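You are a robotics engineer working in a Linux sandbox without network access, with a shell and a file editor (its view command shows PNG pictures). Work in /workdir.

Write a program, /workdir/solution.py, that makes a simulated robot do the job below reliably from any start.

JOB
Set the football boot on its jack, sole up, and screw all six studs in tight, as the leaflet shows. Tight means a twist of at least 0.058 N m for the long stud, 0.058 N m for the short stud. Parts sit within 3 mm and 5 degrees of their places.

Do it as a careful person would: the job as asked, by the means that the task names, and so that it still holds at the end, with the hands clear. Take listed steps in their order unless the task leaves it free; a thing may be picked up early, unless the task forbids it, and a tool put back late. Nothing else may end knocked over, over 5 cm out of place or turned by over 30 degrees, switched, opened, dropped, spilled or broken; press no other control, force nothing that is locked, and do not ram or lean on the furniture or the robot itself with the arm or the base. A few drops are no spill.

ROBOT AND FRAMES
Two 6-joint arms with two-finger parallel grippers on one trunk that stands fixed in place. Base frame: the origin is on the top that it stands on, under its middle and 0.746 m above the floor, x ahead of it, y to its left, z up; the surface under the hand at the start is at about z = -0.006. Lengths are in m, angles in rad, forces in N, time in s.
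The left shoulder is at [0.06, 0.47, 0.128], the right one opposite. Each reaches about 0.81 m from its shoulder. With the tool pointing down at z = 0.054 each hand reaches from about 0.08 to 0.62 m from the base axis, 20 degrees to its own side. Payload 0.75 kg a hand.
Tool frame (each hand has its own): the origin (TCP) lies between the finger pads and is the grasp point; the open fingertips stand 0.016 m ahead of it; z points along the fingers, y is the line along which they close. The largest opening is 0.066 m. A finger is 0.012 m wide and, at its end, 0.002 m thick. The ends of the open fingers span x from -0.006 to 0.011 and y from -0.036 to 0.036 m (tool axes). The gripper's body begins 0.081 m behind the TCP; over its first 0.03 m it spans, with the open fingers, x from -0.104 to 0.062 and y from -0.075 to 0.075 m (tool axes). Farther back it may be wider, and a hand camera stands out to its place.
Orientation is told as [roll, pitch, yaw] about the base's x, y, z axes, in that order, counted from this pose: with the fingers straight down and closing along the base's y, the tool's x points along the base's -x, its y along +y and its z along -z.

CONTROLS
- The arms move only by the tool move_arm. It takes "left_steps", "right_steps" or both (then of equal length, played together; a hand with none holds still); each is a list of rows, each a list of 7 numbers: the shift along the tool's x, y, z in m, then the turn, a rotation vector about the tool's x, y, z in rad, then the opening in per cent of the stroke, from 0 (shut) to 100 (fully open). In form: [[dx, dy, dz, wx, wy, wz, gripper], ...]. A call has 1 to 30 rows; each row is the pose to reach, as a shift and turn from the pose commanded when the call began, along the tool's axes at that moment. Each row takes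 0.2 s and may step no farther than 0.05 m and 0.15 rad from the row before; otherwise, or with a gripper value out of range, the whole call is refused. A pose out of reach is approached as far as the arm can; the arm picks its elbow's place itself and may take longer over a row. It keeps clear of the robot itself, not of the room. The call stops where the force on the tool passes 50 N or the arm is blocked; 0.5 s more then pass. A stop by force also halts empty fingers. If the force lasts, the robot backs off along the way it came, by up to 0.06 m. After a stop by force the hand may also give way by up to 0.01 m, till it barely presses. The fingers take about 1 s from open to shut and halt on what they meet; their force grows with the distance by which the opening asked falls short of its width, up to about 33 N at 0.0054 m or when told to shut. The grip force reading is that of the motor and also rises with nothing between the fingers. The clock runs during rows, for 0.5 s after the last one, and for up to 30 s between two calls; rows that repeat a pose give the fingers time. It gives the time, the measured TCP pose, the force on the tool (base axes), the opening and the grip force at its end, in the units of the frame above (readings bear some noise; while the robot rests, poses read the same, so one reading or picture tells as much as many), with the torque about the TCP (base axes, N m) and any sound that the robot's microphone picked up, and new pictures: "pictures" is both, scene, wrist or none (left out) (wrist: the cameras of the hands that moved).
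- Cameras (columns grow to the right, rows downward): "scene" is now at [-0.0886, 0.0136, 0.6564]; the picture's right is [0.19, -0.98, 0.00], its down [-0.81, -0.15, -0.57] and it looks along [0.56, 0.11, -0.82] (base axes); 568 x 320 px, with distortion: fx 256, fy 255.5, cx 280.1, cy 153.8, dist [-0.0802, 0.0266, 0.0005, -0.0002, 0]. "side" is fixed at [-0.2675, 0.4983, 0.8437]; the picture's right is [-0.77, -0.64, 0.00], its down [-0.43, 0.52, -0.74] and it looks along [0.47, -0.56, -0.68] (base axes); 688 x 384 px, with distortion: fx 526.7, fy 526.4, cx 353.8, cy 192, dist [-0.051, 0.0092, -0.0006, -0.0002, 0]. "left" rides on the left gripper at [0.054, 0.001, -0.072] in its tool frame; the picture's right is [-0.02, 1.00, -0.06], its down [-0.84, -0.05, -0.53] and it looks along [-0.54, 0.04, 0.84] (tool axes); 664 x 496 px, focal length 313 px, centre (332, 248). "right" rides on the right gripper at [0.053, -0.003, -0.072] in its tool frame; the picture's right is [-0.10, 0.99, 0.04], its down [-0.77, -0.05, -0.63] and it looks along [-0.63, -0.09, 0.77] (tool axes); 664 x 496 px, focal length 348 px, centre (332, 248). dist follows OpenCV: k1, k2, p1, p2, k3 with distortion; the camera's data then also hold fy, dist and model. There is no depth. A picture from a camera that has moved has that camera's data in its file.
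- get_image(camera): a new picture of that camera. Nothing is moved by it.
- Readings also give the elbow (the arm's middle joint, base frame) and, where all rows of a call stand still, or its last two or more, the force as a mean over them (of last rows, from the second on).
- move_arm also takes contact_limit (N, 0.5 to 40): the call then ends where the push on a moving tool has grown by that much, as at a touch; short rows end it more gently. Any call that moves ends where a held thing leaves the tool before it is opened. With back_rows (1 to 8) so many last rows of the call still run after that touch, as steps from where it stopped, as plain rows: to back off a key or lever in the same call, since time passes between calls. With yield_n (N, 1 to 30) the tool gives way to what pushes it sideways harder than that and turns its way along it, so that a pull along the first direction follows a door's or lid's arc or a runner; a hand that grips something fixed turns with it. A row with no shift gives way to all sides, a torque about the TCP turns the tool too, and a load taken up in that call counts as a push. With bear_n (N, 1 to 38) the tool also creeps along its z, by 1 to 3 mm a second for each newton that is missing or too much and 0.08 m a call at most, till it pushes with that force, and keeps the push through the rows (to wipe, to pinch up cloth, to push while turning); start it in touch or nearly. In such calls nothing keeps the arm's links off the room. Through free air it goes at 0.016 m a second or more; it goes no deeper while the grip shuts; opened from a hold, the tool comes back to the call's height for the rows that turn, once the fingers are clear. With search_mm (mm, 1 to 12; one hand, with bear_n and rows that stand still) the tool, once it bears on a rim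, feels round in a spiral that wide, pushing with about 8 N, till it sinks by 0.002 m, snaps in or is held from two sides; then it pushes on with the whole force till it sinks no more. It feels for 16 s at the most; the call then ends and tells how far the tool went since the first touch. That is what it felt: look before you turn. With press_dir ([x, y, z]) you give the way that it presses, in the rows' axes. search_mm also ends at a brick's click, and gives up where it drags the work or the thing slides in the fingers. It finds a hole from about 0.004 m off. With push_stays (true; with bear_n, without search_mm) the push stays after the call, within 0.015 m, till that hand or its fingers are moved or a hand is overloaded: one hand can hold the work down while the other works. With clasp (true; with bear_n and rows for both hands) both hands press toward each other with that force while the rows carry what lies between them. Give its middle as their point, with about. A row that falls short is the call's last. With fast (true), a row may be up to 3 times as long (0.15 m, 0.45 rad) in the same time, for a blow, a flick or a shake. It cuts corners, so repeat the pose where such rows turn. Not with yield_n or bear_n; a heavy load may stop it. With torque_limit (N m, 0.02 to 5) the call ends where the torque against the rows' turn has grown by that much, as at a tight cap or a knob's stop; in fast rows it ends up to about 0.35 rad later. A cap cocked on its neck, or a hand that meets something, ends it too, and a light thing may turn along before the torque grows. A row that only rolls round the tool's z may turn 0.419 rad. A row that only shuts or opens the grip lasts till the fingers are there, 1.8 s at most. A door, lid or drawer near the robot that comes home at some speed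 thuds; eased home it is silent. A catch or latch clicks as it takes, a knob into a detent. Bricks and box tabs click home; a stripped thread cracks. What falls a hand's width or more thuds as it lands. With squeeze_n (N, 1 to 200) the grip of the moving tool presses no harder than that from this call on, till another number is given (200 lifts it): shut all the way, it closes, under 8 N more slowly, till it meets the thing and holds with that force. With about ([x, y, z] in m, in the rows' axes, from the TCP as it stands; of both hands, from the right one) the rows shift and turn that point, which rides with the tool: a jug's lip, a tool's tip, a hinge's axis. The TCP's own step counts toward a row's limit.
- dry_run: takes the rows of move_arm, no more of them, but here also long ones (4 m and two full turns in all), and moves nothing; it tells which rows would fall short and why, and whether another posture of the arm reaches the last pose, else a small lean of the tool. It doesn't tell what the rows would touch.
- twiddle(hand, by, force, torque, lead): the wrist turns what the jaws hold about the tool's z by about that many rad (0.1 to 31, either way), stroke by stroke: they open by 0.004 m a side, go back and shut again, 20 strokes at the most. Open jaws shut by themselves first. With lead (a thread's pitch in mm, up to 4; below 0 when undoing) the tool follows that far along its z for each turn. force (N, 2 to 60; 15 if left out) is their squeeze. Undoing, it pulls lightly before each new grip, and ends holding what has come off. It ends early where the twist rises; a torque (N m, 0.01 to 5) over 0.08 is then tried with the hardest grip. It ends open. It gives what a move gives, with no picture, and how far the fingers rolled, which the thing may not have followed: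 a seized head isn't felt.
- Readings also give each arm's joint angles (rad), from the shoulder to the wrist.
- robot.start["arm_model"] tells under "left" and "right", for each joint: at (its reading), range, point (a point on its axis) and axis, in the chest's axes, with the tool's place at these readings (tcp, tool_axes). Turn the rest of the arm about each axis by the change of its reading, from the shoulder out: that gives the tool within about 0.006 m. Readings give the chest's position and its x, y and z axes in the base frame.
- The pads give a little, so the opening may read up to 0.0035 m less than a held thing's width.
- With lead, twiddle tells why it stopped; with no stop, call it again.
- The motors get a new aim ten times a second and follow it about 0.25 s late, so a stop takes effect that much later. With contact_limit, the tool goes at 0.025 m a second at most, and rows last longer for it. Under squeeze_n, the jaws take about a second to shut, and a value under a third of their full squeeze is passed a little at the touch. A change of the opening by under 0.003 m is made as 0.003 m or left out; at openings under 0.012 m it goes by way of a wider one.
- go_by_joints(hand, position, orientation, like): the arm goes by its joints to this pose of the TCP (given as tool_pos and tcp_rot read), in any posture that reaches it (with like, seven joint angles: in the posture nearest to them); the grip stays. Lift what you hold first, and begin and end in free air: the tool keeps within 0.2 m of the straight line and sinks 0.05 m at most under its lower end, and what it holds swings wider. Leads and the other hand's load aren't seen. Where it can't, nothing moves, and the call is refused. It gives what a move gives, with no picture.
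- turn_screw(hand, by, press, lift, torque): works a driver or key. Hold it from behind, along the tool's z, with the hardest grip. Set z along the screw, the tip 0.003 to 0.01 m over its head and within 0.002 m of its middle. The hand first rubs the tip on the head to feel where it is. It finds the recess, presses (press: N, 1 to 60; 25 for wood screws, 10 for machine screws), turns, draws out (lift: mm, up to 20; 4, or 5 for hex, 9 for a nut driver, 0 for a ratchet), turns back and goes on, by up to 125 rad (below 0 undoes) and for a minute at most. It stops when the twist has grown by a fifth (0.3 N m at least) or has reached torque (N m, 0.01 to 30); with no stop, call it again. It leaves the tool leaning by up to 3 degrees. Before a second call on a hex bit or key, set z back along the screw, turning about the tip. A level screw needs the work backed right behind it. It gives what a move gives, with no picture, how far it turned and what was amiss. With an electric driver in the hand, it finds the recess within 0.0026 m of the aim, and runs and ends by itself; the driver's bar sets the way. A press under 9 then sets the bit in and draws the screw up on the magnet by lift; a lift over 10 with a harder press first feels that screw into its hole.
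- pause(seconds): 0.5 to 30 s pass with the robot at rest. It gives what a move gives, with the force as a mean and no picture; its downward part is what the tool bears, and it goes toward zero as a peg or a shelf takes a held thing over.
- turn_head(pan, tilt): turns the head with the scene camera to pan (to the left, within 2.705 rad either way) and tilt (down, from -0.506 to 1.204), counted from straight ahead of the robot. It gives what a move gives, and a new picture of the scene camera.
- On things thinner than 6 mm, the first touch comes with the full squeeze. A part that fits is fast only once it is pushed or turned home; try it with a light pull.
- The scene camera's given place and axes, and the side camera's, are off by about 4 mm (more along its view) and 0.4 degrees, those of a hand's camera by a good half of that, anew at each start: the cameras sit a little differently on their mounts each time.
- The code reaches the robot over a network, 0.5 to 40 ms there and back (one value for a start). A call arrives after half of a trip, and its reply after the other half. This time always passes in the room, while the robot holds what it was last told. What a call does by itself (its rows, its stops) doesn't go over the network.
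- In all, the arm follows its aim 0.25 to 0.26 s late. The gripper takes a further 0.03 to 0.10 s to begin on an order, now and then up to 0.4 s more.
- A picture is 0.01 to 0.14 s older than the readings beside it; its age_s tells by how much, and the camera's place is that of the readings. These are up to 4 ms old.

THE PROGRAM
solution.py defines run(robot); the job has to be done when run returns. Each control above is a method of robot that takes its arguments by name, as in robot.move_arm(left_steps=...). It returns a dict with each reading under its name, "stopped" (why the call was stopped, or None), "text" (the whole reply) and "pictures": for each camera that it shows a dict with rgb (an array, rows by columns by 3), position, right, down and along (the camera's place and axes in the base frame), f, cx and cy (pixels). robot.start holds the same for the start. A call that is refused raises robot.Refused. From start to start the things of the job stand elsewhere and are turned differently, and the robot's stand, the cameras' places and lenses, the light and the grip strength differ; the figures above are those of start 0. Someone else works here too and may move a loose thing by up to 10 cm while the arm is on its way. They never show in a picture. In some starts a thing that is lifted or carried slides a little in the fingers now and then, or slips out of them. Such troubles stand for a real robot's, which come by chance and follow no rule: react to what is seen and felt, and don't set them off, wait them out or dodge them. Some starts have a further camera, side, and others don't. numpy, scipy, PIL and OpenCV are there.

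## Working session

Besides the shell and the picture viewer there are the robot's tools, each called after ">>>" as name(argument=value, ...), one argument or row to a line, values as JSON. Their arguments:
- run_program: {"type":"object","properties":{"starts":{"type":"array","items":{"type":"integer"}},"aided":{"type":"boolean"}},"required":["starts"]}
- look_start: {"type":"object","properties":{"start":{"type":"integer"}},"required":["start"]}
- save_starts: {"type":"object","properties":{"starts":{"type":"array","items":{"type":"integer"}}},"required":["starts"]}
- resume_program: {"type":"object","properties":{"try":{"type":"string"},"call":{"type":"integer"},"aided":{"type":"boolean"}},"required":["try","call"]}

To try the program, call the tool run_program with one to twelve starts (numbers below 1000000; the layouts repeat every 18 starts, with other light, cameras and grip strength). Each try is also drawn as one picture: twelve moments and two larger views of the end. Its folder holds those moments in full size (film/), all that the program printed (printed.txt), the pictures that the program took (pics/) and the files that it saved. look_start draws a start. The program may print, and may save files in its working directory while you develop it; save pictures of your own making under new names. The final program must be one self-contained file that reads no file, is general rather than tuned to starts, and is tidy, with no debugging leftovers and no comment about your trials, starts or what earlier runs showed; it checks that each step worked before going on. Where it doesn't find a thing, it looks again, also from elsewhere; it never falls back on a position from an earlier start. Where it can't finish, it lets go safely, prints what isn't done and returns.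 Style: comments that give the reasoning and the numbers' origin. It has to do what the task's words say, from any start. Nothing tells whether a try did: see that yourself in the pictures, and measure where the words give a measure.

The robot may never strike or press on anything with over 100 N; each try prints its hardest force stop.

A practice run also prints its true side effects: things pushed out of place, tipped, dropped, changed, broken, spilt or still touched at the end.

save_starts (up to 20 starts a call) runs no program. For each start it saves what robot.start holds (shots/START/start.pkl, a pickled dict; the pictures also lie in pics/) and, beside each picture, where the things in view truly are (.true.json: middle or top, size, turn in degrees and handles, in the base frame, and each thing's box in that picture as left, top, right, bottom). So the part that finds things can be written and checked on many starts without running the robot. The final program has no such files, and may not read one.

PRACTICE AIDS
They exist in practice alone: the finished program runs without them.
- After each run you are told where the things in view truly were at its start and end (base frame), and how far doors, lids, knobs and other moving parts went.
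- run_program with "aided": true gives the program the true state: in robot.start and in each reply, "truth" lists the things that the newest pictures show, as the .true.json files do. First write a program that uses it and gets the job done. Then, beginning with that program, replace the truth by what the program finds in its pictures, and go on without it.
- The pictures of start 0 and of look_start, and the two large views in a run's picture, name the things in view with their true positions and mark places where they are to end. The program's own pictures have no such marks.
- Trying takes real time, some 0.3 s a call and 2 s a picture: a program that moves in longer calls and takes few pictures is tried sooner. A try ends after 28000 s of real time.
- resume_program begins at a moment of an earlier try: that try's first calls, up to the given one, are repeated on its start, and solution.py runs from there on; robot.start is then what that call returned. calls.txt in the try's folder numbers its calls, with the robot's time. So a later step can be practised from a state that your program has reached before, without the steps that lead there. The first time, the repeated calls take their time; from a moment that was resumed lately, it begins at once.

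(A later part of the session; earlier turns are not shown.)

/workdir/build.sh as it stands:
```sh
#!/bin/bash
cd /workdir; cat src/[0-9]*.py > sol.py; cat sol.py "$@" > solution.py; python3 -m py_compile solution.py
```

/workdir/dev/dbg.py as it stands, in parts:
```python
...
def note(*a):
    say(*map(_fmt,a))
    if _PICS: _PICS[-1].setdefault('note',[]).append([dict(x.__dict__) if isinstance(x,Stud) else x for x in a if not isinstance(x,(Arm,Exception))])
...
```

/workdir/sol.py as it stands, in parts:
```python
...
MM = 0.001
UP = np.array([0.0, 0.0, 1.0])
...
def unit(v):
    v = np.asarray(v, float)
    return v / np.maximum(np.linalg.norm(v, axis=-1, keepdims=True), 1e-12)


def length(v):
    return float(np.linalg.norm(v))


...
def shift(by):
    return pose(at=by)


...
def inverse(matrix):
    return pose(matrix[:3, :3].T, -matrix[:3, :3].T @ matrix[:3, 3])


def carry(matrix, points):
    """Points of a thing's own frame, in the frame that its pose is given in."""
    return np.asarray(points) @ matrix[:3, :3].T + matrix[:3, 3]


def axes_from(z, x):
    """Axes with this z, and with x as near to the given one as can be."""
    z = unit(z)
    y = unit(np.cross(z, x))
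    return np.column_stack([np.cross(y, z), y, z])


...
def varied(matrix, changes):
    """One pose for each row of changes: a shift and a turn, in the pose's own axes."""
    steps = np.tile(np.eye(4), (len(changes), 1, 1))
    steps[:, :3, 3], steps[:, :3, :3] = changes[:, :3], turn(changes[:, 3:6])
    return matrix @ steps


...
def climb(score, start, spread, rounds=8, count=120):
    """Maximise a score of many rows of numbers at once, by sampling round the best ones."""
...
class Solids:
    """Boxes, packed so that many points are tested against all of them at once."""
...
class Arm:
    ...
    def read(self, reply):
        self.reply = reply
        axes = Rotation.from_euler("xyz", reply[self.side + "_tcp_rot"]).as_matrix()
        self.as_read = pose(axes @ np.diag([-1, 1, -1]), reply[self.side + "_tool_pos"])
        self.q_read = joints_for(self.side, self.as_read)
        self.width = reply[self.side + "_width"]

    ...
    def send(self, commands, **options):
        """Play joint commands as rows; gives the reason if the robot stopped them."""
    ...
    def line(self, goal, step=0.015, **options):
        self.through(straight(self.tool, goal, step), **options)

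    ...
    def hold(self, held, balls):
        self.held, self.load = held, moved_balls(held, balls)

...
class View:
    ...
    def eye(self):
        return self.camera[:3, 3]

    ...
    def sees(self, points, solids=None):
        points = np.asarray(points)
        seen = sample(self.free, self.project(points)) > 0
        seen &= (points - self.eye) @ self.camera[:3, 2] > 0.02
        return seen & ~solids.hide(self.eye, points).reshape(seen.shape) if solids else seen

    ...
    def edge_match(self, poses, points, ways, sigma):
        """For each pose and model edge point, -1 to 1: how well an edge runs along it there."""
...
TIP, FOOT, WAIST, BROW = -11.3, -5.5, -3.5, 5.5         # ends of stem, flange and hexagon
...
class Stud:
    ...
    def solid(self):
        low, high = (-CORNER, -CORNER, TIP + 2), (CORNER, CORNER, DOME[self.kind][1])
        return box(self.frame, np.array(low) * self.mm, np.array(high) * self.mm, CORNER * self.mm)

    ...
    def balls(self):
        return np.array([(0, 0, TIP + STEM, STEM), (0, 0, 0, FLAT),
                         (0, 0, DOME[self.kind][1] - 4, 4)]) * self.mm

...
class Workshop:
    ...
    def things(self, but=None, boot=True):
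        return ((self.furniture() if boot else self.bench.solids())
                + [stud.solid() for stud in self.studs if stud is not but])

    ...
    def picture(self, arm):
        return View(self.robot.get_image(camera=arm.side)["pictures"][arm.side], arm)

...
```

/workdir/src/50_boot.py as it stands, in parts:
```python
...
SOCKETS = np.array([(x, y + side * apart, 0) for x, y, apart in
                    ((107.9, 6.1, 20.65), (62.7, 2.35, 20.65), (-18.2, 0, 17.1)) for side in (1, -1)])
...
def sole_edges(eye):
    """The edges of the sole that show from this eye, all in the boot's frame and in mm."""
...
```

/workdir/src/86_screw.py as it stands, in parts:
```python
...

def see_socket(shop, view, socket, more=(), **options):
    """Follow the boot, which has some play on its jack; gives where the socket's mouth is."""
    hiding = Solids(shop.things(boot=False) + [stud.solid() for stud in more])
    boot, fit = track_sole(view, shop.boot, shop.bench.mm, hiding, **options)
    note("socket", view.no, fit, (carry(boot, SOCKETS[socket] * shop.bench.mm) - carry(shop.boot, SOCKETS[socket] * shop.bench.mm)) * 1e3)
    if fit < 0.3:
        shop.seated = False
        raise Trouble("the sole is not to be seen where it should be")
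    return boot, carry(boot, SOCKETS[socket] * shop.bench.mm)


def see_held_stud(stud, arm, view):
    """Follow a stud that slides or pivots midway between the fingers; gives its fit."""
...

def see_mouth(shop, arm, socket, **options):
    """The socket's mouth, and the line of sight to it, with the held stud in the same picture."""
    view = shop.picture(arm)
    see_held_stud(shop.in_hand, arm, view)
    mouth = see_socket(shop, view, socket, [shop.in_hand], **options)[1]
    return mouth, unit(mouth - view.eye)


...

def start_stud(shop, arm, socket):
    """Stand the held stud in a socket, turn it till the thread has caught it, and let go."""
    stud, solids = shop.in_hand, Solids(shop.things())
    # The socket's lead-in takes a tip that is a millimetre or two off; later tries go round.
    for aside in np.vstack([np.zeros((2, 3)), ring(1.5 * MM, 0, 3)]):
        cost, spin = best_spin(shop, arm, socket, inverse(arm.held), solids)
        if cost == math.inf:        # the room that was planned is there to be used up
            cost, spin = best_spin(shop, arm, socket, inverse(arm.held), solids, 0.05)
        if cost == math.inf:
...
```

```bash
cd /workdir && cat src/50_boot.py; cat dev/t54.py; cat dev/off.py; cat dev/dbg.py
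```

```text
# ----------------------------------------------------------------- the boot
# Its frame: under the last's pin hole, on the plane that it stands on; x toward the toe.

# Cuts across the blue upper: x, y of the middle, half width, top.
UPPER = np.array([(-44, 0, 5, 40), (-40, 0, 14, 54), (-30, 0, 24, 60), (-15, 0, 27.5, 61),
                  (0, 0, 27.5, 61), (18, 0, 27, 62), (36, 0, 27, 63), (55, 1.5, 30, 59),
                  (75, 4, 35, 50), (95, 5.5, 37, 42), (112, 6.5, 34.5, 36), (126, 7, 27, 29),
                  (135, 7, 18, 20), (139, 7, 7, 13)])
WELT, LAST_TOP = 9.0, 80.0
# The mouths of the threaded inserts: four in the forefoot, then two in the heel.
SOCKETS = np.array([(x, y + side * apart, 0) for x, y, apart in
                    ((107.9, 6.1, 20.65), (62.7, 2.35, 20.65), (-18.2, 0, 17.1)) for side in (1, -1)])
INSERT, BOSS = 4.1, 9.6         # radii of the brass and of the raised ring round it
# The sole's outline, 2 mm back from the bosses.
SOLE = np.array([(x, y, 2) for x, y in (
    (-45.1, -6.6), (-43.1, -14), (-39.3, -20.4), (-33.4, -25.1), (-26.3, -27.8), (-2.2, -28.3),
    (18.1, -26.8), (36.9, -26.8), (50.6, -27.8), (72.3, -32.1), (86.2, -33), (93.8, -32.7),
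    (106.3, -30.1), (114, -27.6), (123.4, -22.7), (129.5, -17.7), (133.7, -12), (138.4, -1.5),
    (138.5, 14.1), (136.2, 21.5), (132.9, 27.9), (128.3, 33.3), (122.9, 37.2), (117.6, 39.7),
    (110, 41.5), (98.8, 42.3), (89.5, 42), (82, 40.8), (69.6, 37.6), (49.3, 30.6), (30.7, 27.4),
    (21.9, 26.8), (5.6, 28.1), (-25.5, 28.2), (-33.4, 25.3), (-39.3, 20.4), (-43, 14.3), (-45, 6.6))])


def stadium(back, front, radius, heights):
    return np.vstack([ring(radius, z, 12) + [x, 0, 0] for z in heights
                      for x in (back + radius, front - radius)])


def boot_pieces():
    """The boot as convex pieces of 48 points each: those of sole, upper, and collar with last."""
    angles = np.linspace(0, math.pi, 24)
    reach = (np.abs(np.cos(angles)) ** 2.8 + np.sin(angles) ** 2.8) ** (-1 / 2.8)   # a squarish arch
    x, middle, half, top = UPPER.T[:, :, None]
    layers = []
    for height in (2 + 0 * top, top):
        cuts = np.stack([x + 0 * angles, middle + half * reach * np.cos(angles),
                         WELT + (height - WELT) * reach * np.sin(angles)], -1)
        layers.append(np.hstack([cuts[:-1], cuts[1:]]))
    return *layers, np.array([stadium(-36, 46, 19, (60, 63)), stadium(-30, 40, 13, (62, LAST_TOP))])


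PIECES = boot_pieces()


def boot_solids(frame, mm):
    parts = [((-46, -28, 2), (62, 28, 50), 24), ((-42, -22, 2), (60, 22, 64), 20),
             ((-31, -13.5, 2), (41, 13.5, LAST_TOP), 13), ((52, -33, 2), (140, 44, 28), 34),
             ((40, -24, 2), (118, 33, 42), 24), ((40, -20, 2), (88, 25, 54), 18)]
    return [box(frame, np.array(low) * mm, np.array(high) * mm, rounding * mm)
            for low, high, rounding in parts]


def boot_balls(mm):
    points = np.vstack([SOLE[::2], PIECES[1][::2, 27::4].reshape(-1, 3), PIECES[2][1, 24::2]])
    return np.column_stack([points, np.full(len(points), 3)]) * mm


def blue_patch(view, bench):
    """The largest blue patch on the table, with the gaps that the laces leave closed."""
    blue = is_blue(blur(view.rgb, 0.7)).astype(np.uint8) * view.free
    rows, columns = np.nonzero(blue)
    places = view.on_level(np.column_stack([columns, rows]), bench.table + 0.02)
    blue[rows, columns] = np.all(np.abs(places[:, :2] - [0.3, 0]) < [0.35, 0.5], 1)
    if bench.leaflet is not None:       # it has pictures of the boot
        blue[rows, columns] &= ~Solids(bench.sheet()).hide(view.eye, places)
    labels, _ = ndimage.label(cv2.dilate(blue, np.ones((7, 7))))
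    blue *= labels == 1 + np.argmax(np.bincount(labels.ravel(), blue.ravel(), 2)[1:])
    size = 3 + 2 * int(blue.sum() ** 0.5 / 40)
    return cv2.morphologyEx(blue, cv2.MORPH_CLOSE, np.ones((size, size)))


def blue_overlap(view, patch, boot, mm):
    """0 to 1: how well the blue of a boot at this pose would cover the patch."""
    eye = carry(inverse(boot), view.eye)[2] / mm
    order = (0, 1, 2) if eye > 62 else (0, 2, 1) if eye > WELT else (2, 1, 0)    # far to near
    drawn = np.zeros_like(patch)
    for layer in order:
        pixels = np.clip(view.project(carry(boot, PIECES[layer] * mm)) - 0.5, -3000, 3000)
        for piece in (8 * pixels).astype(np.int32):
            cv2.fillConvexPoly(drawn, cv2.convexHull(piece), int(layer == 1), shift=3)
    drawn &= view.free
    return cv2.countNonZero(drawn & patch) / (1 + cv2.countNonZero(drawn | patch))


def find_boot(views, bench):
    """The boot's pose from the shape of its blue, and how well that fits."""
    patches = [blue_patch(view, bench) for view in views]
    middle = np.array([65, 0, 30]) * bench.mm       # that of the blue

    def placed(row):
        return pose(Rotation.from_euler("xyz", row[3:]).as_matrix(), row[:3]) @ shift(-middle)

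    def score(rows):
        return np.array([np.mean([blue_overlap(view, patch, placed(row), bench.mm)
                                  for view, patch in zip(views, patches)]) for row in rows])

    def best_of(rolls, spread, kept):
        starts = [(*place, roll, 0, way) for roll in rolls for way in np.radians(np.arange(0, 360, 60))]
        rough = sorted((climb(score, start, spread, 5, 25) for start in starts), key=itemgetter(1))
        return max((climb(score, row, 0.4 * spread, 10, 30 * kept) for row, _ in rough[-kept:]),
                   key=itemgetter(1))

    pixel = np.nan_to_num(ndimage.center_of_mass(patches[0] + 1e-9))[::-1]
    place = views[0].on_level(pixel, bench.table + middle[2])
    row, fit = best_of([0], np.array([0.012, 0.012, 0, 0, 0, 0.3]), 1)
    if fit < 0.75:      # a boot that stands on its sole fits by 0.8 to 0.97, so it may have fallen
        fallen, better = best_of([0, 1.8, -1.8, math.pi], np.array([0.012] * 3 + [0.3, 0.2, 0.3]), 3)
        if better > fit + 0.1:
            row, fit = fallen, better
    return placed(row), fit


def dark_marks(view):
    """The middles of dark oval marks on an even, bright ground."""
    blue = blur(view.rgb[..., 2], 0.8)          # brass is dark in blue even where it glints
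    ground = cv2.morphologyEx(blue, cv2.MORPH_CLOSE, np.ones((75, 75)))
    marks, corner = [], np.array(blue.shape[::-1]) - 1
    for share in (0.65, 0.52, 0.4, 0.3):
        dark = (blue < share * ground).astype(np.uint8)
        for contour in cv2.findContours(dark, cv2.RETR_LIST, cv2.CHAIN_APPROX_NONE)[0]:
            hull = cv2.convexHull(contour)[:, 0]
            moments = cv2.moments(hull)
            if not 20 < moments["m00"] < 6000:
                continue
            middle = np.array([moments["m10"], moments["m01"]]) / moments["m00"]
            inner, outer = (sample(blue, np.clip(middle + k * (hull - middle) + 0.5, 1, corner))
                            for k in (0.5, 1.7))
            if np.median(inner) < 0.65 * np.percentile(outer, 10) and all(
                    length(middle - mark) > 2 + 0.5 * moments["m00"] ** 0.5 for mark in marks):
                marks.append(middle + 0.5)
    return np.reshape(marks, (-1, 2))


def match_sole(view, expected, mm, reach):
    """The boot's pose, within `reach` of the expected one, that puts most sockets on marks."""
    sockets, marks = SOCKETS * mm, dark_marks(view)
    rays = view.ray(marks)
    flat = rays @ view.camera[:3, :3]
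    flat = flat[:, :2] / flat[:, 2:]
    near = [np.nonzero(np.linalg.norm(np.cross(rays, place - view.eye), axis=1) < reach)[0]
            for place in carry(expected, sockets)]
    ends = np.vstack([sockets, LAST_TOP * mm * UP])
    best, found = 3, None
    for three in map(list, itertools.combinations(range(6), 3)):
        for chosen in map(list, itertools.product(*(near[k] for k in three))):
            if len(set(chosen)) < 3 or len({k % 2 for k in three}) < 2:
                continue
            _, turns, shifts = cv2.solveP3P(sockets[three], flat[chosen], np.eye(3), None,
                                            cv2.SOLVEPNP_AP3P)
            for vector, at in zip(turns, shifts):
                boot = view.camera @ pose(cv2.Rodrigues(vector)[0], at.ravel())
                off = np.linalg.norm(carry(boot, ends) - carry(expected, ends), axis=1).max()
                if off < 2 * reach:
                    gaps = np.cross(rays, carry(boot, sockets)[:, None] - view.eye)
                    gaps = np.linalg.norm(gaps, axis=2).min(1) / (2.5 * MM)
                    value = np.sum((gaps < 1) * (1 - 0.3 * gaps)) - 0.3 * off / reach
                    if value > best:
                        best, found = value, boot
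    return found


def find_sole(view, expected, mm, reach, lean=0.3):
    """The boot's pose from four or more of its sockets, or None.

    `lean` is how far, in rad, it may be expected to be tilted from the expected pose.
    """
    boot = match_sole(view, expected, mm, reach)
    return None if boot is None else refine_sole(view, boot, expected, mm, lean)


def refine_sole(view, boot, expected, mm, lean):
    edges, places, pixels = outline(ring(INSERT * mm), 0.6 * MM), [], []
    for socket in SOCKETS * mm:
        frame = boot @ shift(socket)
        if view.sees(carry(frame, edges[0])).mean() > 0.8:
            pixel, fit = find_shape(view, frame, edges, 1 + 2.5 * MM * view.pixels_per_m(frame[:3, 3]))
            if fit > 0.42:
                places.append(socket)
                pixels.append(pixel)
    if len(places) < 4:
        return None

    def misses(change):
        trial = varied(boot, change[None])[0]
        tilt = np.cross(trial[:3, 2], expected[:3, 2])
        return np.r_[(view.project(carry(trial, places)) - pixels).ravel() / 0.4, tilt / lean]

    result = least_squares(misses, np.zeros(6), loss="soft_l1", x_scale=[MM] * 3 + [0.01] * 3)
    return varied(boot, result.x[None])[0]


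def sole_edges(eye):
    """The edges of the sole that show from this eye, all in the boot's frame and in mm."""
    points, ways = outline(SOLE, 2)
    facing = np.sum(np.cross(ways, UP) * unit(eye - points), 1) > 0.05
    rings = [outline(socket + ring(radius), spacing) for socket in SOCKETS
             for radius, spacing in ((INSERT, 1), (BOSS, 4))]
    return joined([(points, ways), (points[facing] + (WELT - 2) * UP, ways[facing])] + rings)


def track_sole(view, boot, mm, hiding, reach=6 * MM, depth=1.5 * MM):
    """The pose of a boot that lies within `reach` of this one, and how well its sole fits."""
    points, ways = sole_edges(carry(inverse(boot), view.eye) / mm)
    seen = view.sees(carry(boot, points * mm), hiding)
    if seen.sum() < 20:
        return boot, 0.0
    middle = points[seen].mean(0) * mm
    frame, edges = boot @ shift(middle), (points[seen] * mm - middle, ways[seen])
    # The unknowns: two shifts in the sole's plane, one along the line of sight, and the heading.
    changes = np.eye(6)[[0, 1, 2, 5]]
    changes[2, :3] = unit(carry(inverse(frame), view.eye))

    def score(rows, sigma=2.0):
        return view.edge_match(varied(frame, rows @ changes), *edges, sigma).mean(1)

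    steps = np.arange(-reach, 1.01 * reach, MM)
    rows = grid(steps, steps, [0], [-0.03, 0, 0.03]).reshape(-1, 4)
    best, _ = climb(score, rows[np.argmax(score(rows))], [0.5 * MM, 0.5 * MM, depth, 0.012], 6, 80)
    best, fit = climb(lambda rows: score(rows, 1.0), best, [0.2 * MM, 0.2 * MM, depth / 2, 0.004], 6, 80)
    return varied(frame, best[None] @ changes)[0] @ shift(-middle), fit


def fit_held_sole(view, held, mm):
    """The pose in the tool frame of a boot that may have slid or pivoted there, and its fit."""
    pads = shift(0.008 * UP)
    points, ways = sole_edges(carry(inverse(view.tool @ held), view.eye) / mm)
    edges = carry(inverse(pads) @ held, points * mm), ways @ held[:3, :3].T
    spread = np.array([2 * MM, 0.7 * MM, 2 * MM, 0.035, 0.05, 0.035])

    def close_in(best):
        for sigma, share in ((5, 1), (2.5, 0.4), (1.2, 0.15)):
            best, fit = climb(lambda rows: view.edge_match(varied(view.tool @ pads, rows), *edges,
                                                           sigma).mean(1), best, share * spread, 10, 150)
        return best, fit

    best, fit = max((close_in(pivot * np.eye(6)[4]) for pivot in np.linspace(-0.4, 0.4, 11)),
                    key=itemgetter(1))
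    return varied(pads, best[None])[0] @ inverse(pads) @ held, fit


from off import *
import time
def loose_sole(view, boot, mm, hiding, about):
    points, ways = sole_edges(carry(inverse(boot), view.eye) / mm)
    seen = view.sees(carry(boot, points * mm), hiding)
    frame, edges = boot @ shift(about), (points[seen] * mm - about, ways[seen])
    spread = np.array([1.5*MM,1.5*MM,1.5*MM,.025,.025,.02])
    def close_in(best):
        for sigma, share in ((4, 1), (2, 0.4), (1, 0.15)):
            best, fit = climb(lambda rows: view.edge_match(varied(frame, rows), *edges, sigma).mean(1), best, share * spread, 10, 150)
        return best, fit
    best,fit=max((close_in(np.zeros(6)) for _ in range(3)),key=itemgetter(1))
    return varied(frame,best[None])[0]@shift(-about),fit
ims=[]
for run in ('034_start59','034_start64','034_start58','034_start66','032_start57','032_start60','032_start55','032_start59','030_start36','030_start50','030_start41'):
    w,V,S=load(run); mm=w.bench.mm
    for v in V:
        if not any(x[0]=='pulled' for x in v.note): continue
        u=V[v.no-1]; o=[]
        for x in (u,v):
            s=studs_of([y for nn in x.note for y in nn if isinstance(y,dict)][:1])[0]
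            w.studs=studs_of(x.studs); hid=Solids(w.things(boot=False)+[s.solid()])
            k=np.argmin(np.linalg.norm(carry(x.boot,SOCKETS*mm)-s.place,axis=1))
            b0,f0=track_sole(x,x.boot,mm,hid)
            t=time.time()
            b,f=max((loose_sole(x,g,mm,hid,SOCKETS[k]*mm) for g in (b0,shift((x.tool-u.tool)[:3,3])@x.boot)),key=itemgetter(1))
            o.append((carry(b,SOCKETS[k]*mm),s.place,f0,f,turn_of(inverse(x.boot)@b),carry(b,SOCKETS[k]*mm)-carry(s.frame,TIP*mm*UP)))
            if run in('034_start59','034_start64'): ims.append(crop(x,s.place,150,size=280,pts=[carry(b,sole_edges(carry(inverse(b),x.eye)/mm)[0]*mm)],label=run[9:]))
        a,b=o; sight=unit(a[0]-u.eye)
        print(run[2:],v.no,'fit %.2f>%.2f %.2f>%.2f'%(a[2],a[3],b[2],b[3]),'tilt',a[4][:2],b[4][:2],'miss',a[5]*1e3,'mouth %.1f parted %.1f tool %.1f'%tuple(length(np.cross(d,sight))*1e3 for d in(b[0]-a[0],b[0]-b[1]-a[0]+a[1],(v.tool-u.tool)[:3,3])))
tile(ims,4)
# offline: rebuild a Workshop and its views from a run directory
import sys,pickle,os; sys.path.insert(0,'/workdir')
from sol import *
import sol
np.set_printoptions(precision=2,suppress=True,linewidth=200)
class FakeRobot:
    def __init__(s,start): s.start=start
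def load(run,name='state.pkl'):
    d='/workdir/runs/'+run; S=pickle.load(open(d+'/'+name,'rb'))
    w=Workshop(FakeRobot(pickle.load(open('/workdir/shots/0/start.pkl','rb'))))
    for a,e,b,o in zip(w.arms,S['errors'],S['brackets'],S['offs']): a.errors=e; w.brackets[a]=b; w.bench.camera_offsets[a]=o
    w.bench.numbers,w.bench.guess,w.bench.leaflet,w.boot=S['numbers'],S['guess'],S['leaflet'],S['boot']
    V=[]
    for k,p in enumerate(S['pics']):
        arm=p['side'] and getattr(w,p['side'])
        if arm: arm.read(p['reply'])
        f=d+'/v%03d.png'%k
        v=View(dict(p['pic'],rgb=cv2.imread(f)[...,::-1]),arm); v.no=k; v.truth=p['truth']; v.call=p['call']; v.note=p.get('note') or []; v.boot=p.get('boot'); v.held=p.get('held'); v.studs=p.get('studs'); V.append(v)
    w.bench.sightings={V[k]:s for k,s in S['sight'].items() if k<len(V)}
    return w,V,S
def ortho(v,o,ex,ey,xr,yr,s=4,grid=10,gamma=0.65):
    xs=np.arange(xr[0],xr[1],1/s); ys=np.arange(yr[1],yr[0],-1/s); gx,gy=np.meshgrid(xs,ys)
    P=np.asarray(o)+gx[...,None]*np.asarray(ex)/1e3+gy[...,None]*np.asarray(ey)/1e3; uv=v.project(P).astype(np.float32)-.5
    im=cv2.remap(v.rgb[...,::-1].copy(),uv[...,0],uv[...,1],cv2.INTER_CUBIC); im=(255*(im/255.)**gamma).astype(np.uint8)
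    for x in range(int(np.ceil(xr[0]/grid))*grid,xr[1],grid):
        for y in range(int(np.ceil(yr[0]/grid))*grid,yr[1],grid): cv2.drawMarker(im,(int((x-xr[0])*s),int((yr[1]-y)*s)),(0,255,255) if x and y else (0,0,255),0,3)
        if x%(2*grid)==0: cv2.putText(im,str(x),(int((x-xr[0])*s)-8,10),0,0.35,(255,255,255))
    for y in range(int(np.ceil(yr[0]/grid))*grid,yr[1],grid): cv2.putText(im,str(y),(0,int((yr[1]-y)*s)+3),0,0.35,(255,255,255))
    return im
def tile(ims,cols,out='/workdir/dev/v.png'):
    if os.path.exists(out): os.remove(out)
    h=max(i.shape[0] for i in ims); w=max(i.shape[1] for i in ims); M=np.zeros(((len(ims)+cols-1)//cols*h,cols*w,3),np.uint8)
    for k,i in enumerate(ims): M[k//cols*h:k//cols*h+i.shape[0],k%cols*w:k%cols*w+i.shape[1]]=i
    cv2.imwrite(out,M)
def crop(v,p,half=None,size=240,pts=(),label='',gamma=0.7):
    c=v.project(p); half=half or max(12,0.02*v.pixels_per_m(p)); s=size/2/half
    g=(np.arange(size)+.5)/s-half; uv=(np.stack(np.meshgrid(g,g),-1)+c-.5).astype(np.float32)
    im=cv2.remap(v.rgb[...,::-1].copy(),uv,None,cv2.INTER_CUBIC); im=(255*(im/255.)**gamma).astype(np.uint8)
    for P,col in zip(pts,((255,0,255),(0,255,255),(255,255,0))):
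        for u in (v.project(P).reshape(-1,2)-c+half)*s:
            if np.abs(u).max()<5000: cv2.circle(im,(int(u[0]),int(u[1])),0 if len(P)>30 else 2,col,-1)
    cv2.putText(im,'%s %s'%(v.no,label),(2,11),0,0.4,(0,255,255)); return im
def note(*a): pass
sol.note=note
if os.path.exists('/workdir/dev/v.png'): os.remove('/workdir/dev/v.png')
def cp(run,call):
    class U(pickle.Unpickler):
        def persistent_load(s,i): return None if i=='robot' else getattr(sol,i[6:])
    return U(open('/workdir/runs/%s/cp%d.pkl'%(run,call),'rb')).load()
def put(arm,tool):
    q=joints_for(arm.side,tool); arm.q_read=q-Arm.joint_error(q-arm.errors[:6],arm.errors)
def studs_of(S): 
    out=[]
    for d in S:
        s=Stud(d['kind'],d['frame'],d['mm']); s.__dict__.update(d); out.append(s)
    return out

# ---- development only
import pickle, time, traceback, sys
np.set_printoptions(precision=2,suppress=True,linewidth=200)
_LOG=open('log.txt','w'); _T0=time.time(); _PICS=[]; _N=[0]; TRUTH=[None]
def say(*a): print('%4d %4.0f'%(_N[0],time.time()-_T0),*a,file=_LOG,flush=True)
class Spy:
    def __init__(s,r): s.r=r; s.start=r.start; s.Refused=r.Refused; TRUTH[0]=r.start.get('truth')
    def __getattr__(s,n):
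        def f(**k):
            r=getattr(s.r,n)(**k); _N[0]+=1
            if r.get('truth'): TRUTH[0]=r['truth']
            ex=[l for l in r['text'].split('\n') if not l.startswith(('left_','right_','chest','head','time','truth','taken','pictures','scene','left:','right:','stops so far')) and 'joints allow' not in l]
            if ex and n!='get_image': say('   !',n,[e[:110] for e in ex],*[(h,r[h+'_tool_pos'],r[h+'_joint angles']) for h in ('left','right') if h+'_steps' in k and 'bear_n' not in k])
            return r
        return f
_vi=View.__init__
def _vinit(s,picture,arm=None):
    _vi(s,picture,arm); s.no=len(_PICS); cv2.imwrite('v%03d.png'%s.no,s.rgb[...,::-1])
    _PICS.append(dict(pic={k:v for k,v in picture.items() if k!='rgb'},side=arm and arm.side,reply=arm and {k:v for k,v in arm.reply.items() if k not in('pictures','truth')},errors=arm and arm.errors.copy(),truth=TRUTH[0],call=_N[0],boot=_W[0].__dict__.get('boot') if _W else None,held=arm and arm.held,studs=[dict(x.__dict__) for x in _W[0].__dict__.get('studs',[])] if _W else []))
View.__init__=_vinit
def near(p,name=''):
    if not TRUTH[0]: return None
    t=min([t for t in TRUTH[0] if name in t['name']] or TRUTH[0],key=lambda t:length(np.array(t['centre'])-p)); return t['name'][:5],t['centre'],t['yaw'],t['tilt']
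def dump(w,name='state.pkl'):
    pickle.dump(dict(pics=_PICS,errors=[a.errors for a in w.arms],numbers=w.bench.numbers,guess=w.bench.guess,leaflet=w.bench.leaflet,boot=w.boot,brackets=[w.brackets[a] for a in w.arms],
        sight={v.no:s for v,s in w.bench.sightings.items()},offs=[w.bench.camera_offsets[a] for a in w.arms],studs=[dict(s.__dict__) for s in w.studs]),open(name,'wb'))
import copy,io,shutil,os
class _P(pickle.Pickler):
    def persistent_id(s,o):
        if isinstance(o,Spy): return 'robot'
        if isinstance(o,type) and o.__name__ in globals() and globals()[o.__name__] is o and o.__module__==View.__module__: return 'class '+o.__name__
def save(w,tag=''):
    """checkpoint of the whole Workshop, to resume from this call"""
    keep=w.bench.sightings; w.bench.sightings={}
    with open('cp%d.pkl'%_N[0],'wb') as f: _P(f).dump(w)
    w.bench.sightings=keep; say('checkpoint',_N[0],tag); dump(w)
def restore(robot,run,call):
    spy=Spy(robot)
    class U(pickle.Unpickler):
        def persistent_load(s,i): return spy if i=='robot' else globals()[i[6:]]
    w=U(open('/workdir/runs/%s/cp%d.pkl'%(run,call),'rb')).load(); _N[0]=call; _W.append(w)
    for a in w.arms:
        old=a.q_read; a.read(robot.start); say('restored',a.side,(a.q_read-old)*1e3)
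    return w
def told(a): r=a.reply; s=a.side; return 'w%.1f g%.0f F%s T%s %s'%(a.width*1e3,r[s+'_grip_force'],np.round(r[s+'_wrist_force'],1),np.round(r[s+'_wrist_torque'],2),r['stopped'] or '')
def tboot():
    t=[t for t in TRUTH[0] or [] if 'boot' in t['name']]; return t and (t[0]['centre'],t[0]['yaw'],t[0]['tilt'])
def _fmt(a):
    if isinstance(a,(float,np.floating)): return '%.3f'%a
    if isinstance(a,Stud): return 'est y%d t%d | truth %s'%(np.degrees(heading(a.frame[:3,2] if a.frame[2,2]<.95 else a.frame[:3,0])),np.degrees(math.acos(np.clip(a.frame[2,2],-1,1))),near(a.place))
    if isinstance(a,Arm): return told(a)+' sag'+str(np.round(a.sag*1e3))
    return a
def note(*a):
    say(*map(_fmt,a))
    if _PICS: _PICS[-1].setdefault('note',[]).append([dict(x.__dict__) if isinstance(x,Stud) else x for x in a if not isinstance(x,(Arm,Exception))])
def checkpoint(w,tag): save(w,tag)
_W=[]; _wi=Workshop.__init__
def _winit(s,r): _W.append(s); _wi(s,r)
Workshop.__init__=_winit
_run=run
def run(robot):
    try: _run(Spy(robot))
    except Exception: say(traceback.format_exc()); print(traceback.format_exc()[-300:])
    dump(_W[0])
```

```bash
cd /workdir; grep -h -c "caught?" runs/034_*/log.txt | tr '\n' ' '; echo; grep -B3 "pulled" runs/034_*/log.txt runs/032_*/log.txt | grep -E "caught\?|pulled" | sed 's/runs\///; s/log.txt//' | cut -c1-150; cat src/30_view.py | sed -n 1,199p | grep -n "def " ; grep -n "def " src/10_geometry.py src/60_studs.py src/40_bench.py src/80_mount.py
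```

```text
6 6 8 5 6 0 4 6 7 6 6 6 
034_start58/: 644  976 pulled 5.337 5.492 [3.06 0.98 7.43] w15.9 g33 F[ -1.3 -13.1  -1.2] T[ 0.11 -0.08  0.  ]  sag[ -1. -34.  12.   1.   1.  -7.]
034_start58/: 694 1049 pulled 0.343 2.800 [-1.82 -0.81  2.51] w13.8 g33 F[ 5.1 -4.8 -8.7] T[ 0.01 -0.12 -0.06]  sag[ 1. -2.  6. -5. -3.  2.]
034_start59/: 486  791 pulled 8.611 9.420 [-5.87  3.84  7.41] w13.9 g33 F[-0.3 -0.5 -5. ] T[ 0.05 -0.12  0.05]  sag[ -6. -27.  13.   4.   1.  -3.]
034_start59/: 608  950 pulled 2.607 5.886 [-1.09  3.24  5.11] w15.8 g33 F[ 3.5  0.6 -6.7] T[ 0.03 -0.12  0.1 ]  sag[ -5. -26.  16.   2.   4.   2.]
034_start64/: 475  732 pulled 4.367 6.050 [-0.76  3.49  5.21] w13.6 g33 F[ 0.  -1.6 -6.1] T[-0.11 -0.25  0.01]  sag[ -4. -19.   9.   4.   7.   1.]
034_start66/: 399  651 pulled 7.023 7.022 [-2.51  3.92  5.45] w15.2 g33 F[-0.4 -0.9 -4.9] T[ 0.13 -0.05  0.06]  sag[ -4. -15.  -8.  -6.  12.   4.]
032_start55/: 814 1298 pulled 7.123 [-0.37 -0.23  6.08]
032_start57/: 716 1109 pulled 2.750 [ 1.07 -1.63  3.  ]
032_start59/: 710 1096 pulled 3.523 [-0.36 -0.37  3.8 ]
032_start59/: 848 1291 pulled 7.286 [0.04 0.78 7.3 ]
032_start60/: 798 1251 pulled 1.531 [-0.96 -0.41  1.9 ]
3:def sample(image, pixels):
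12:def blur(image, sigma):
16:def is_blue(rgb):
24:    def __init__(self, picture, arm=None):
41:    def place(self, errors):
46:    def mask(self, points):
52:    def eye(self):
55:    def project(self, points):
63:    def ray(self, pixels):
70:    def on_level(self, pixels, height):
74:    def pixels_per_m(self, point):
77:    def sees(self, points, solids=None):
83:    def colours(self, points):
86:    def edge_map(self, sigma):
102:    def edge_match(self, poses, points, ways, sigma):
111:    def spots(self, darkness, radii, least):
126:def outline(corners, spacing, closed=True):
140:def ring(radius, height=0.0, corners=36, phase=0.0):
146:def joined(outlines):
150:def find_shape(view, frame, edges, reach):
158:    def score(offsets, sigma=0.8):
169:def match_pattern(view, points, spots, reach, within):
193:def crossing(views, points):
src/10_geometry.py:4:def unit(v):
src/10_geometry.py:9:def length(v):
src/10_geometry.py:13:def rot_y(angle):
src/10_geometry.py:18:def rot_z(angle):
src/10_geometry.py:23:def turn(vector):
src/10_geometry.py:27:def turn_of(matrix):
src/10_geometry.py:31:def pose(axes=np.eye(3), at=(0, 0, 0)):
src/10_geometry.py:37:def shift(by):
src/10_geometry.py:41:def raised(matrix, by):
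src/10_geometry.py:45:def inverse(matrix):
src/10_geometry.py:49:def carry(matrix, points):
src/10_geometry.py:54:def axes_from(z, x):
src/10_geometry.py:61:def heading(vector):
src/10_geometry.py:65:def angle_between(a, b):
src/10_geometry.py:69:def between(a, b, part):
src/10_geometry.py:74:def straight(a, b, step, turn_step=0.12):
src/10_geometry.py:81:def varied(matrix, changes):
src/10_geometry.py:88:def count_near(place, places):
src/10_geometry.py:92:def grid(*axes):
src/10_geometry.py:96:def climb(score, start, spread, rounds=8, count=120):
src/10_geometry.py:122:def chain(side, q):
src/10_geometry.py:132:def tool_pose(side, q):
src/10_geometry.py:136:def joints_for(side, tool):
src/10_geometry.py:148:def in_range(q):
src/10_geometry.py:152:def awkwardness(q):
src/10_geometry.py:160:def box(frame, low, high, rounding=0.0):
src/10_geometry.py:166:def rod(a, b, radius):
src/10_geometry.py:174:    def __init__(self, boxes):
src/10_geometry.py:180:    def local(self, points):
src/10_geometry.py:183:    def distance(self, points):
src/10_geometry.py:192:    def hide(self, eye, points):
src/10_geometry.py:201:def finger_points(opening, sign):
src/10_geometry.py:212:def hand_balls(opening):
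src/10_geometry.py:225:def moved_balls(frame, balls):
src/10_geometry.py:229:def padded(balls, share):
src/10_geometry.py:235:def cheapest(choices):
src/60_studs.py:13:def inside_stud(kind, points):
src/60_studs.py:23:def stud_creases(kind):
src/60_studs.py:30:def stud_edges(kind, eye):
src/60_studs.py:49:def stud_faces(kind):
src/60_studs.py:60:def oddness(view, place):
src/60_studs.py:72:def rest_height(kind, tilt):
src/60_studs.py:78:    def __init__(self, kind, frame, mm):
src/60_studs.py:85:    def place(self):
src/60_studs.py:88:    def solid(self):
src/60_studs.py:92:    def hide_in(self, view, wider):
src/60_studs.py:97:    def balls(self):
src/60_studs.py:101:    def scorer(self, view, frame, sharpness):
src/60_studs.py:114:    def refine(self, view, frame, shifts, turns):
src/60_studs.py:124:    def sketch(self, view, frame, half):
src/60_studs.py:130:        def pixels(points):
src/60_studs.py:146:    def matcher(self, view, reach):
src/60_studs.py:154:        def fine(image, sigma=1.5 * MM * scale):
src/60_studs.py:163:        def match(frame):
src/60_studs.py:172:    def fit_resting(self, views, ground):
src/60_studs.py:193:    def find_again(self, view):
src/60_studs.py:203:def colour_kind(view, place):
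src/60_studs.py:209:def knobbliness(view, radius):
src/60_studs.py:218:def likely_places(views, bench, solids):
src/40_bench.py:15:def flat_poses(rows, height):
src/40_bench.py:21:def mean_under(view, image, poses, points):
src/40_bench.py:26:def rim(size, wider):
src/40_bench.py:32:def warmth(rgb, table):
src/40_bench.py:37:def woodiness(view):
src/40_bench.py:41:def table_colour(view):
src/40_bench.py:47:def fingertip_edges(opening):
src/40_bench.py:55:def fingertip_offset(view):
src/40_bench.py:59:    def score(offsets, sigma=0.7):
src/40_bench.py:76:    def __init__(self, arms):
src/40_bench.py:84:    def frames(numbers):
src/40_bench.py:93:    def landmarks(self, numbers):
src/40_bench.py:99:    def ground(self, points):
src/40_bench.py:110:    def sheet(self):
src/40_bench.py:119:    def solids(self):
src/40_bench.py:146:    def find_roughly(self, view):
src/40_bench.py:153:        def slab(image, size, rows, width):
src/40_bench.py:173:    def find_leaflet(self, view):
src/40_bench.py:179:        def score(rows, width):
src/40_bench.py:193:    def note_holes(self, view, reach):
src/40_bench.py:207:    def note_landmarks(self, view, reach, solids):
src/40_bench.py:221:    def misses(self, view, errors, places):
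src/40_bench.py:228:    def solve(self, rounds=4):
src/80_mount.py:5:def seat_pose(bench):
src/80_mount.py:9:def boot_grips(x, z, depth, tilts, mm):
src/80_mount.py:16:def last_grips(mm):
src/80_mount.py:20:def waist_grips(mm):
src/80_mount.py:25:def instep_grips(mm):
src/80_mount.py:32:def backed(tool, by):
src/80_mount.py:36:def locate_boot(shop):
src/80_mount.py:57:def grasp_boot(shop, view, arms, grips, width):
src/80_mount.py:87:def stand_boot_up(shop, arm):
src/80_mount.py:114:def lift_boot(shop):
src/80_mount.py:126:def seating_grip(shop):
src/80_mount.py:137:def meeting_place(shop, take):
src/80_mount.py:157:def take_boot(shop, boot):
src/80_mount.py:179:def pass_boot(shop):
src/80_mount.py:194:def see_held_boot(shop, arm):
src/80_mount.py:203:def seat_boot(shop):
src/80_mount.py:215:    def holding(boot, offset):
src/80_mount.py:245:def check_seat(shop):
src/80_mount.py:262:def mount_boot(shop):
```

```bash
cd /workdir && cat dev/ed.py && cat > /tmp/p1.py <<'EOF'
import sys; sys.path.insert(0,'/workdir/dev')
import re
def sub(f,a,b):
    s=open(f).read(); assert s.count(a)==1,(f,a[:50],s.count(a)); open(f,'w').write(s.replace(a,b))
f='/workdir/src/50_boot.py'
sub(f,'''def track_sole(view, boot, mm, hiding, reach=6 * MM, depth=1.5 * MM):
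    """The pose of a boot that lies within `reach` of this one, and how well its sole fits."""
    points, ways = sole_edges(carry(inverse(boot), view.eye) / mm)
    seen = view.sees(carry(boot, points * mm), hiding)
    if seen.sum() < 20:
        return boot, 0.0
    middle = points[seen].mean(0) * mm
    frame, edges = boot @ shift(middle), (points[seen] * mm - middle, ways[seen])
''','''def seen_edges(view, boot, mm, hiding):
    points, ways = sole_edges(carry(inverse(boot), view.eye) / mm)
    seen = view.sees(carry(boot, points * mm), hiding)
    return points[seen] * mm, ways[seen]


def track_sole(view, boot, mm, hiding, reach=6 * MM, depth=1.5 * MM):
    """The pose of a boot that lies within `reach` of this one, and how well its sole fits."""
    points, ways = seen_edges(view, boot, mm, hiding)
    if len(points) < 20:
        return boot, 0.0
    middle = points.mean(0)
    frame, edges = boot @ shift(middle), (points - middle, ways)
''')
sub(f,'''def fit_held_sole(view, held, mm):''','''def close_in(view, frame, edges, change, spread):
    """The frame, shifted and turned freely till its edges fit best, and that fit."""
    for sigma, share in ((5, 1), (2.5, 0.4), (1.2, 0.15)):
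        change, fit = climb(lambda rows: view.edge_match(varied(frame, rows), *edges, sigma).mean(1),
                            change, share * np.array(spread), 10, 150)
    return varied(frame, change[None])[0], fit


def fit_held_sole(view, held, mm):''')
sub(f,'''    spread = np.array([2 * MM, 0.7 * MM, 2 * MM, 0.035, 0.05, 0.035])

    def close_in(best):
        for sigma, share in ((5, 1), (2.5, 0.4), (1.2, 0.15)):
            best, fit = climb(lambda rows: view.edge_match(varied(view.tool @ pads, rows), *edges,
                                                           sigma).mean(1), best, share * spread, 10, 150)
        return best, fit

    best, fit = max((close_in(pivot * np.eye(6)[4]) for pivot in np.linspace(-0.4, 0.4, 11)),
                    key=itemgetter(1))
    return varied(pads, best[None])[0] @ inverse(pads) @ held, fit
''','''    spread = [2 * MM, 0.7 * MM, 2 * MM, 0.035, 0.05, 0.035]
    frame, fit = max((close_in(view, view.tool @ pads, edges, pivot * np.eye(6)[4], spread)
                      for pivot in np.linspace(-0.4, 0.4, 11)), key=itemgetter(1))
    return inverse(view.tool) @ frame @ inverse(pads) @ held, fit
''')
f='/workdir/src/86_screw.py'
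s=open(f).read()
a=s.index('def see_mouth('); b=s.index('def start_stud(')
s=s[:a]+'''def see_mouth(shop, arm, socket):
    """The socket's mouth and the line of sight to it, while the held stud may rock the boot."""
    view, stud = shop.picture(arm), shop.in_hand
    see_held_stud(stud, arm, view)
    boot, middle = see_socket(shop, view, socket, [stud])[0], SOCKETS[socket] * stud.mm
    points, ways = seen_edges(view, boot, stud.mm, Solids(shop.things(boot=False) + [stud.solid()]))
    spread = [1.5 * MM] * 3 + [0.025] * 3
    mouth = max((close_in(view, start @ shift(middle), (points - middle, ways), np.zeros(6), spread)
                 for start in [boot, shop.boot] * 3), key=itemgetter(1))[0][:3, 3]
    return mouth, unit(mouth - view.eye)


def is_caught(shop, arm, socket):
    """A caught stud is seen on its socket's axis. In doubt, it is pushed toward the toe, where
    pin and cradle keep the boot from following: only a loose stud gets away from the socket.

    Only what shows across the line of sight counts, as depth is seen ten times less well.
    """
    stud, pressing, tool = shop.in_hand, arm.command, arm.tool
    mouth, sight = see_mouth(shop, arm, socket)
    miss, before = mouth - carry(stud.frame, TIP * stud.mm * UP), mouth - stud.place

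    def across(vector):
        return length(np.cross(vector, sight))

    note("caught?", miss @ axes_from(sight, UP) * 1e3, miss * 1e3, sight)
    if across(miss) < 1.5 * MM:
        return True
    for push in (0.005, 0.007, 0.009):      # friction may swallow the first millimetres
        if (arm.tool - tool)[:3, 3] @ shop.boot[:3, 0] < 5.5 * MM:
            arm.line(shift(push * shop.boot[:3, 0] + MM * UP) @ tool, 0.002, free=False)
    pushed = (arm.tool - tool)[:3, 3] @ shop.boot[:3, 0]
    parted = across(see_mouth(shop, arm, socket)[0] - stud.place - before)
    note("pulled", parted * 1e3, pushed * 1e3, (arm.tool - tool)[:3, 3] * 1e3, arm)
    if pushed < 4 * MM or parted < 3 * MM:
        arm.send([pressing] * 2)
        return True
    if miss[2] < -2 * MM:
        # The tip was bearing on the boss, so it lies farther along the line of sight than thought.
        arm.hold(shift(sight @ tool[:3, :3] * miss[2] / sight[2]) @ arm.held, stud.balls())
    return False


'''+s[b:]
s=s.replace("def see_socket(shop, view, socket, more=(), **options):","def see_socket(shop, view, socket, more=()):").replace("hiding, **options)","hiding)")
open(f,'w').write(s)
EOF
python3 /tmp/p1.py && ./build.sh dev/dbg.py && grep -n "track_sole" src/*.py; cat dev/e21.py; ls runs/034_start62 | grep cp; tail -32 runs/034_start62/log.txt | cut -c1-190
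```

```text
def sub(f,a,b,n=1):
    f='/workdir/'+f; s=open(f).read(); assert s.count(a)>=1,(f,a)
    assert n==0 or s.count(a)==1,('many',f,a); open(f,'w').write(s.replace(a,b))
def app(f,t): open('/workdir/'+f,'a').write(t)
def cut(f,a,b,new):
    """replace from the start of a up to (not including) b"""
    f='/workdir/'+f; s=open(f).read(); i=s.index(a); j=s.index(b,i+1) if b else len(s); open(f,'w').write(s[:i]+new+s[j:])
src/50_boot.py:207:def track_sole(view, boot, mm, hiding, reach=6 * MM, depth=1.5 * MM):
src/80_mount.py:164:    boot, fit = track_sole(shop.picture(arm), boot, mm, None)
src/80_mount.py:252:    boot, fit = max((track_sole(view, guess, mm, hiding)
src/86_screw.py:12:    boot, fit = track_sole(view, shop.boot, shop.bench.mm, hiding)
def run(robot):
    w=restore(robot,'030_start38',97); _N[0]=137; w.boot=None; w.right.opening=0; w.left.opening=OPEN
    for a in w.arms: a.forget_command()
    try: keep_trying(w,mount_boot,tries=3)
    except Exception: say(traceback.format_exc()); print(traceback.format_exc()[-300:])
    dump(w)
cp47.pkl
  35   89 inspect 15 long 1.011 [ 198.65 -174.01    5.22] est y167 t89 | truth ('long ', [0.194, -0.173, 0.005], 167.0, 90) 0.381
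  37   98 inspect 16 short 1.393 [ 313.41 -162.25    5.22] est y39 t89 | truth ('short', [0.308, -0.163, 0.005], 40.0, 90) 0.445
  40  106 inspect 17 short 1.585 [231.61  80.89   5.22] est y148 t89 | truth ('short', [0.229, 0.08, 0.005], 148.0, 90) 0.559
  42  113 inspect 18 long 1.340 [290.95 -51.37  14.59] est y-49 t89 | truth ('long ', [0.287, -0.052, 0.015], -51.0, 90) 0.577
  45  123 inspect 19 short 1.643 [370.83 -77.86   5.22] est y149 t89 | truth ('short', [0.368, -0.079, 0.005], 149.0, 90) 0.649
  47  128 inspect 20 short 1.679 [ 297.4  -322.07    5.22] est y80 t89 | truth ('short', [0.291, -0.323, 0.005], 81.0, 90) 0.704
  47  128 checkpoint 47 surveyed
  53  142 nudged right [38.  0.  0.] [-2.04  2.04  0.49] [-0.07  0.04 -1.  ] est y39 t89 | truth ('short', [0.338, -0.16, 0.005], 141.0, 90)
  57  148 inspect 21 short 1.537 [ 343.98 -158.57    5.22] est y53 t89 | truth ('short', [0.338, -0.16, 0.005], 53.0, 90) 0.612
  61  157 pick 22 left long 0.628 [-0.16 -0.17 -0.06] 0.667 est y-48 t89 | truth ('long ', [0.287, -0.052, 0.015], -51.0, 90)
  68  162 gripped [-0.58 -0.05 -1.01] 0.013
  69  165 TROUBLE there is no free place to lay a stud
  70  166 TROUBLE there is no free place to lay a stud
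  71  167 TROUBLE there is no free place to lay a stud
  72  168 TROUBLE there is no free place to lay a stud
  73  170 TROUBLE there is no free place to lay a stud
  74  171 TROUBLE there is no free place to lay a stud
  75  173 TROUBLE there is no free place to lay a stud
  76  174 TROUBLE there is no free place to lay a stud
  77  176 TROUBLE there is no free place to lay a stud
  78  177 TROUBLE there is no free place to lay a stud
  79  178 TROUBLE there is no free place to lay a stud
  80  179 TROUBLE there is no free place to lay a stud
  81  181 TROUBLE there is no free place to lay a stud
  82  183 TROUBLE there is no free place to lay a stud
```

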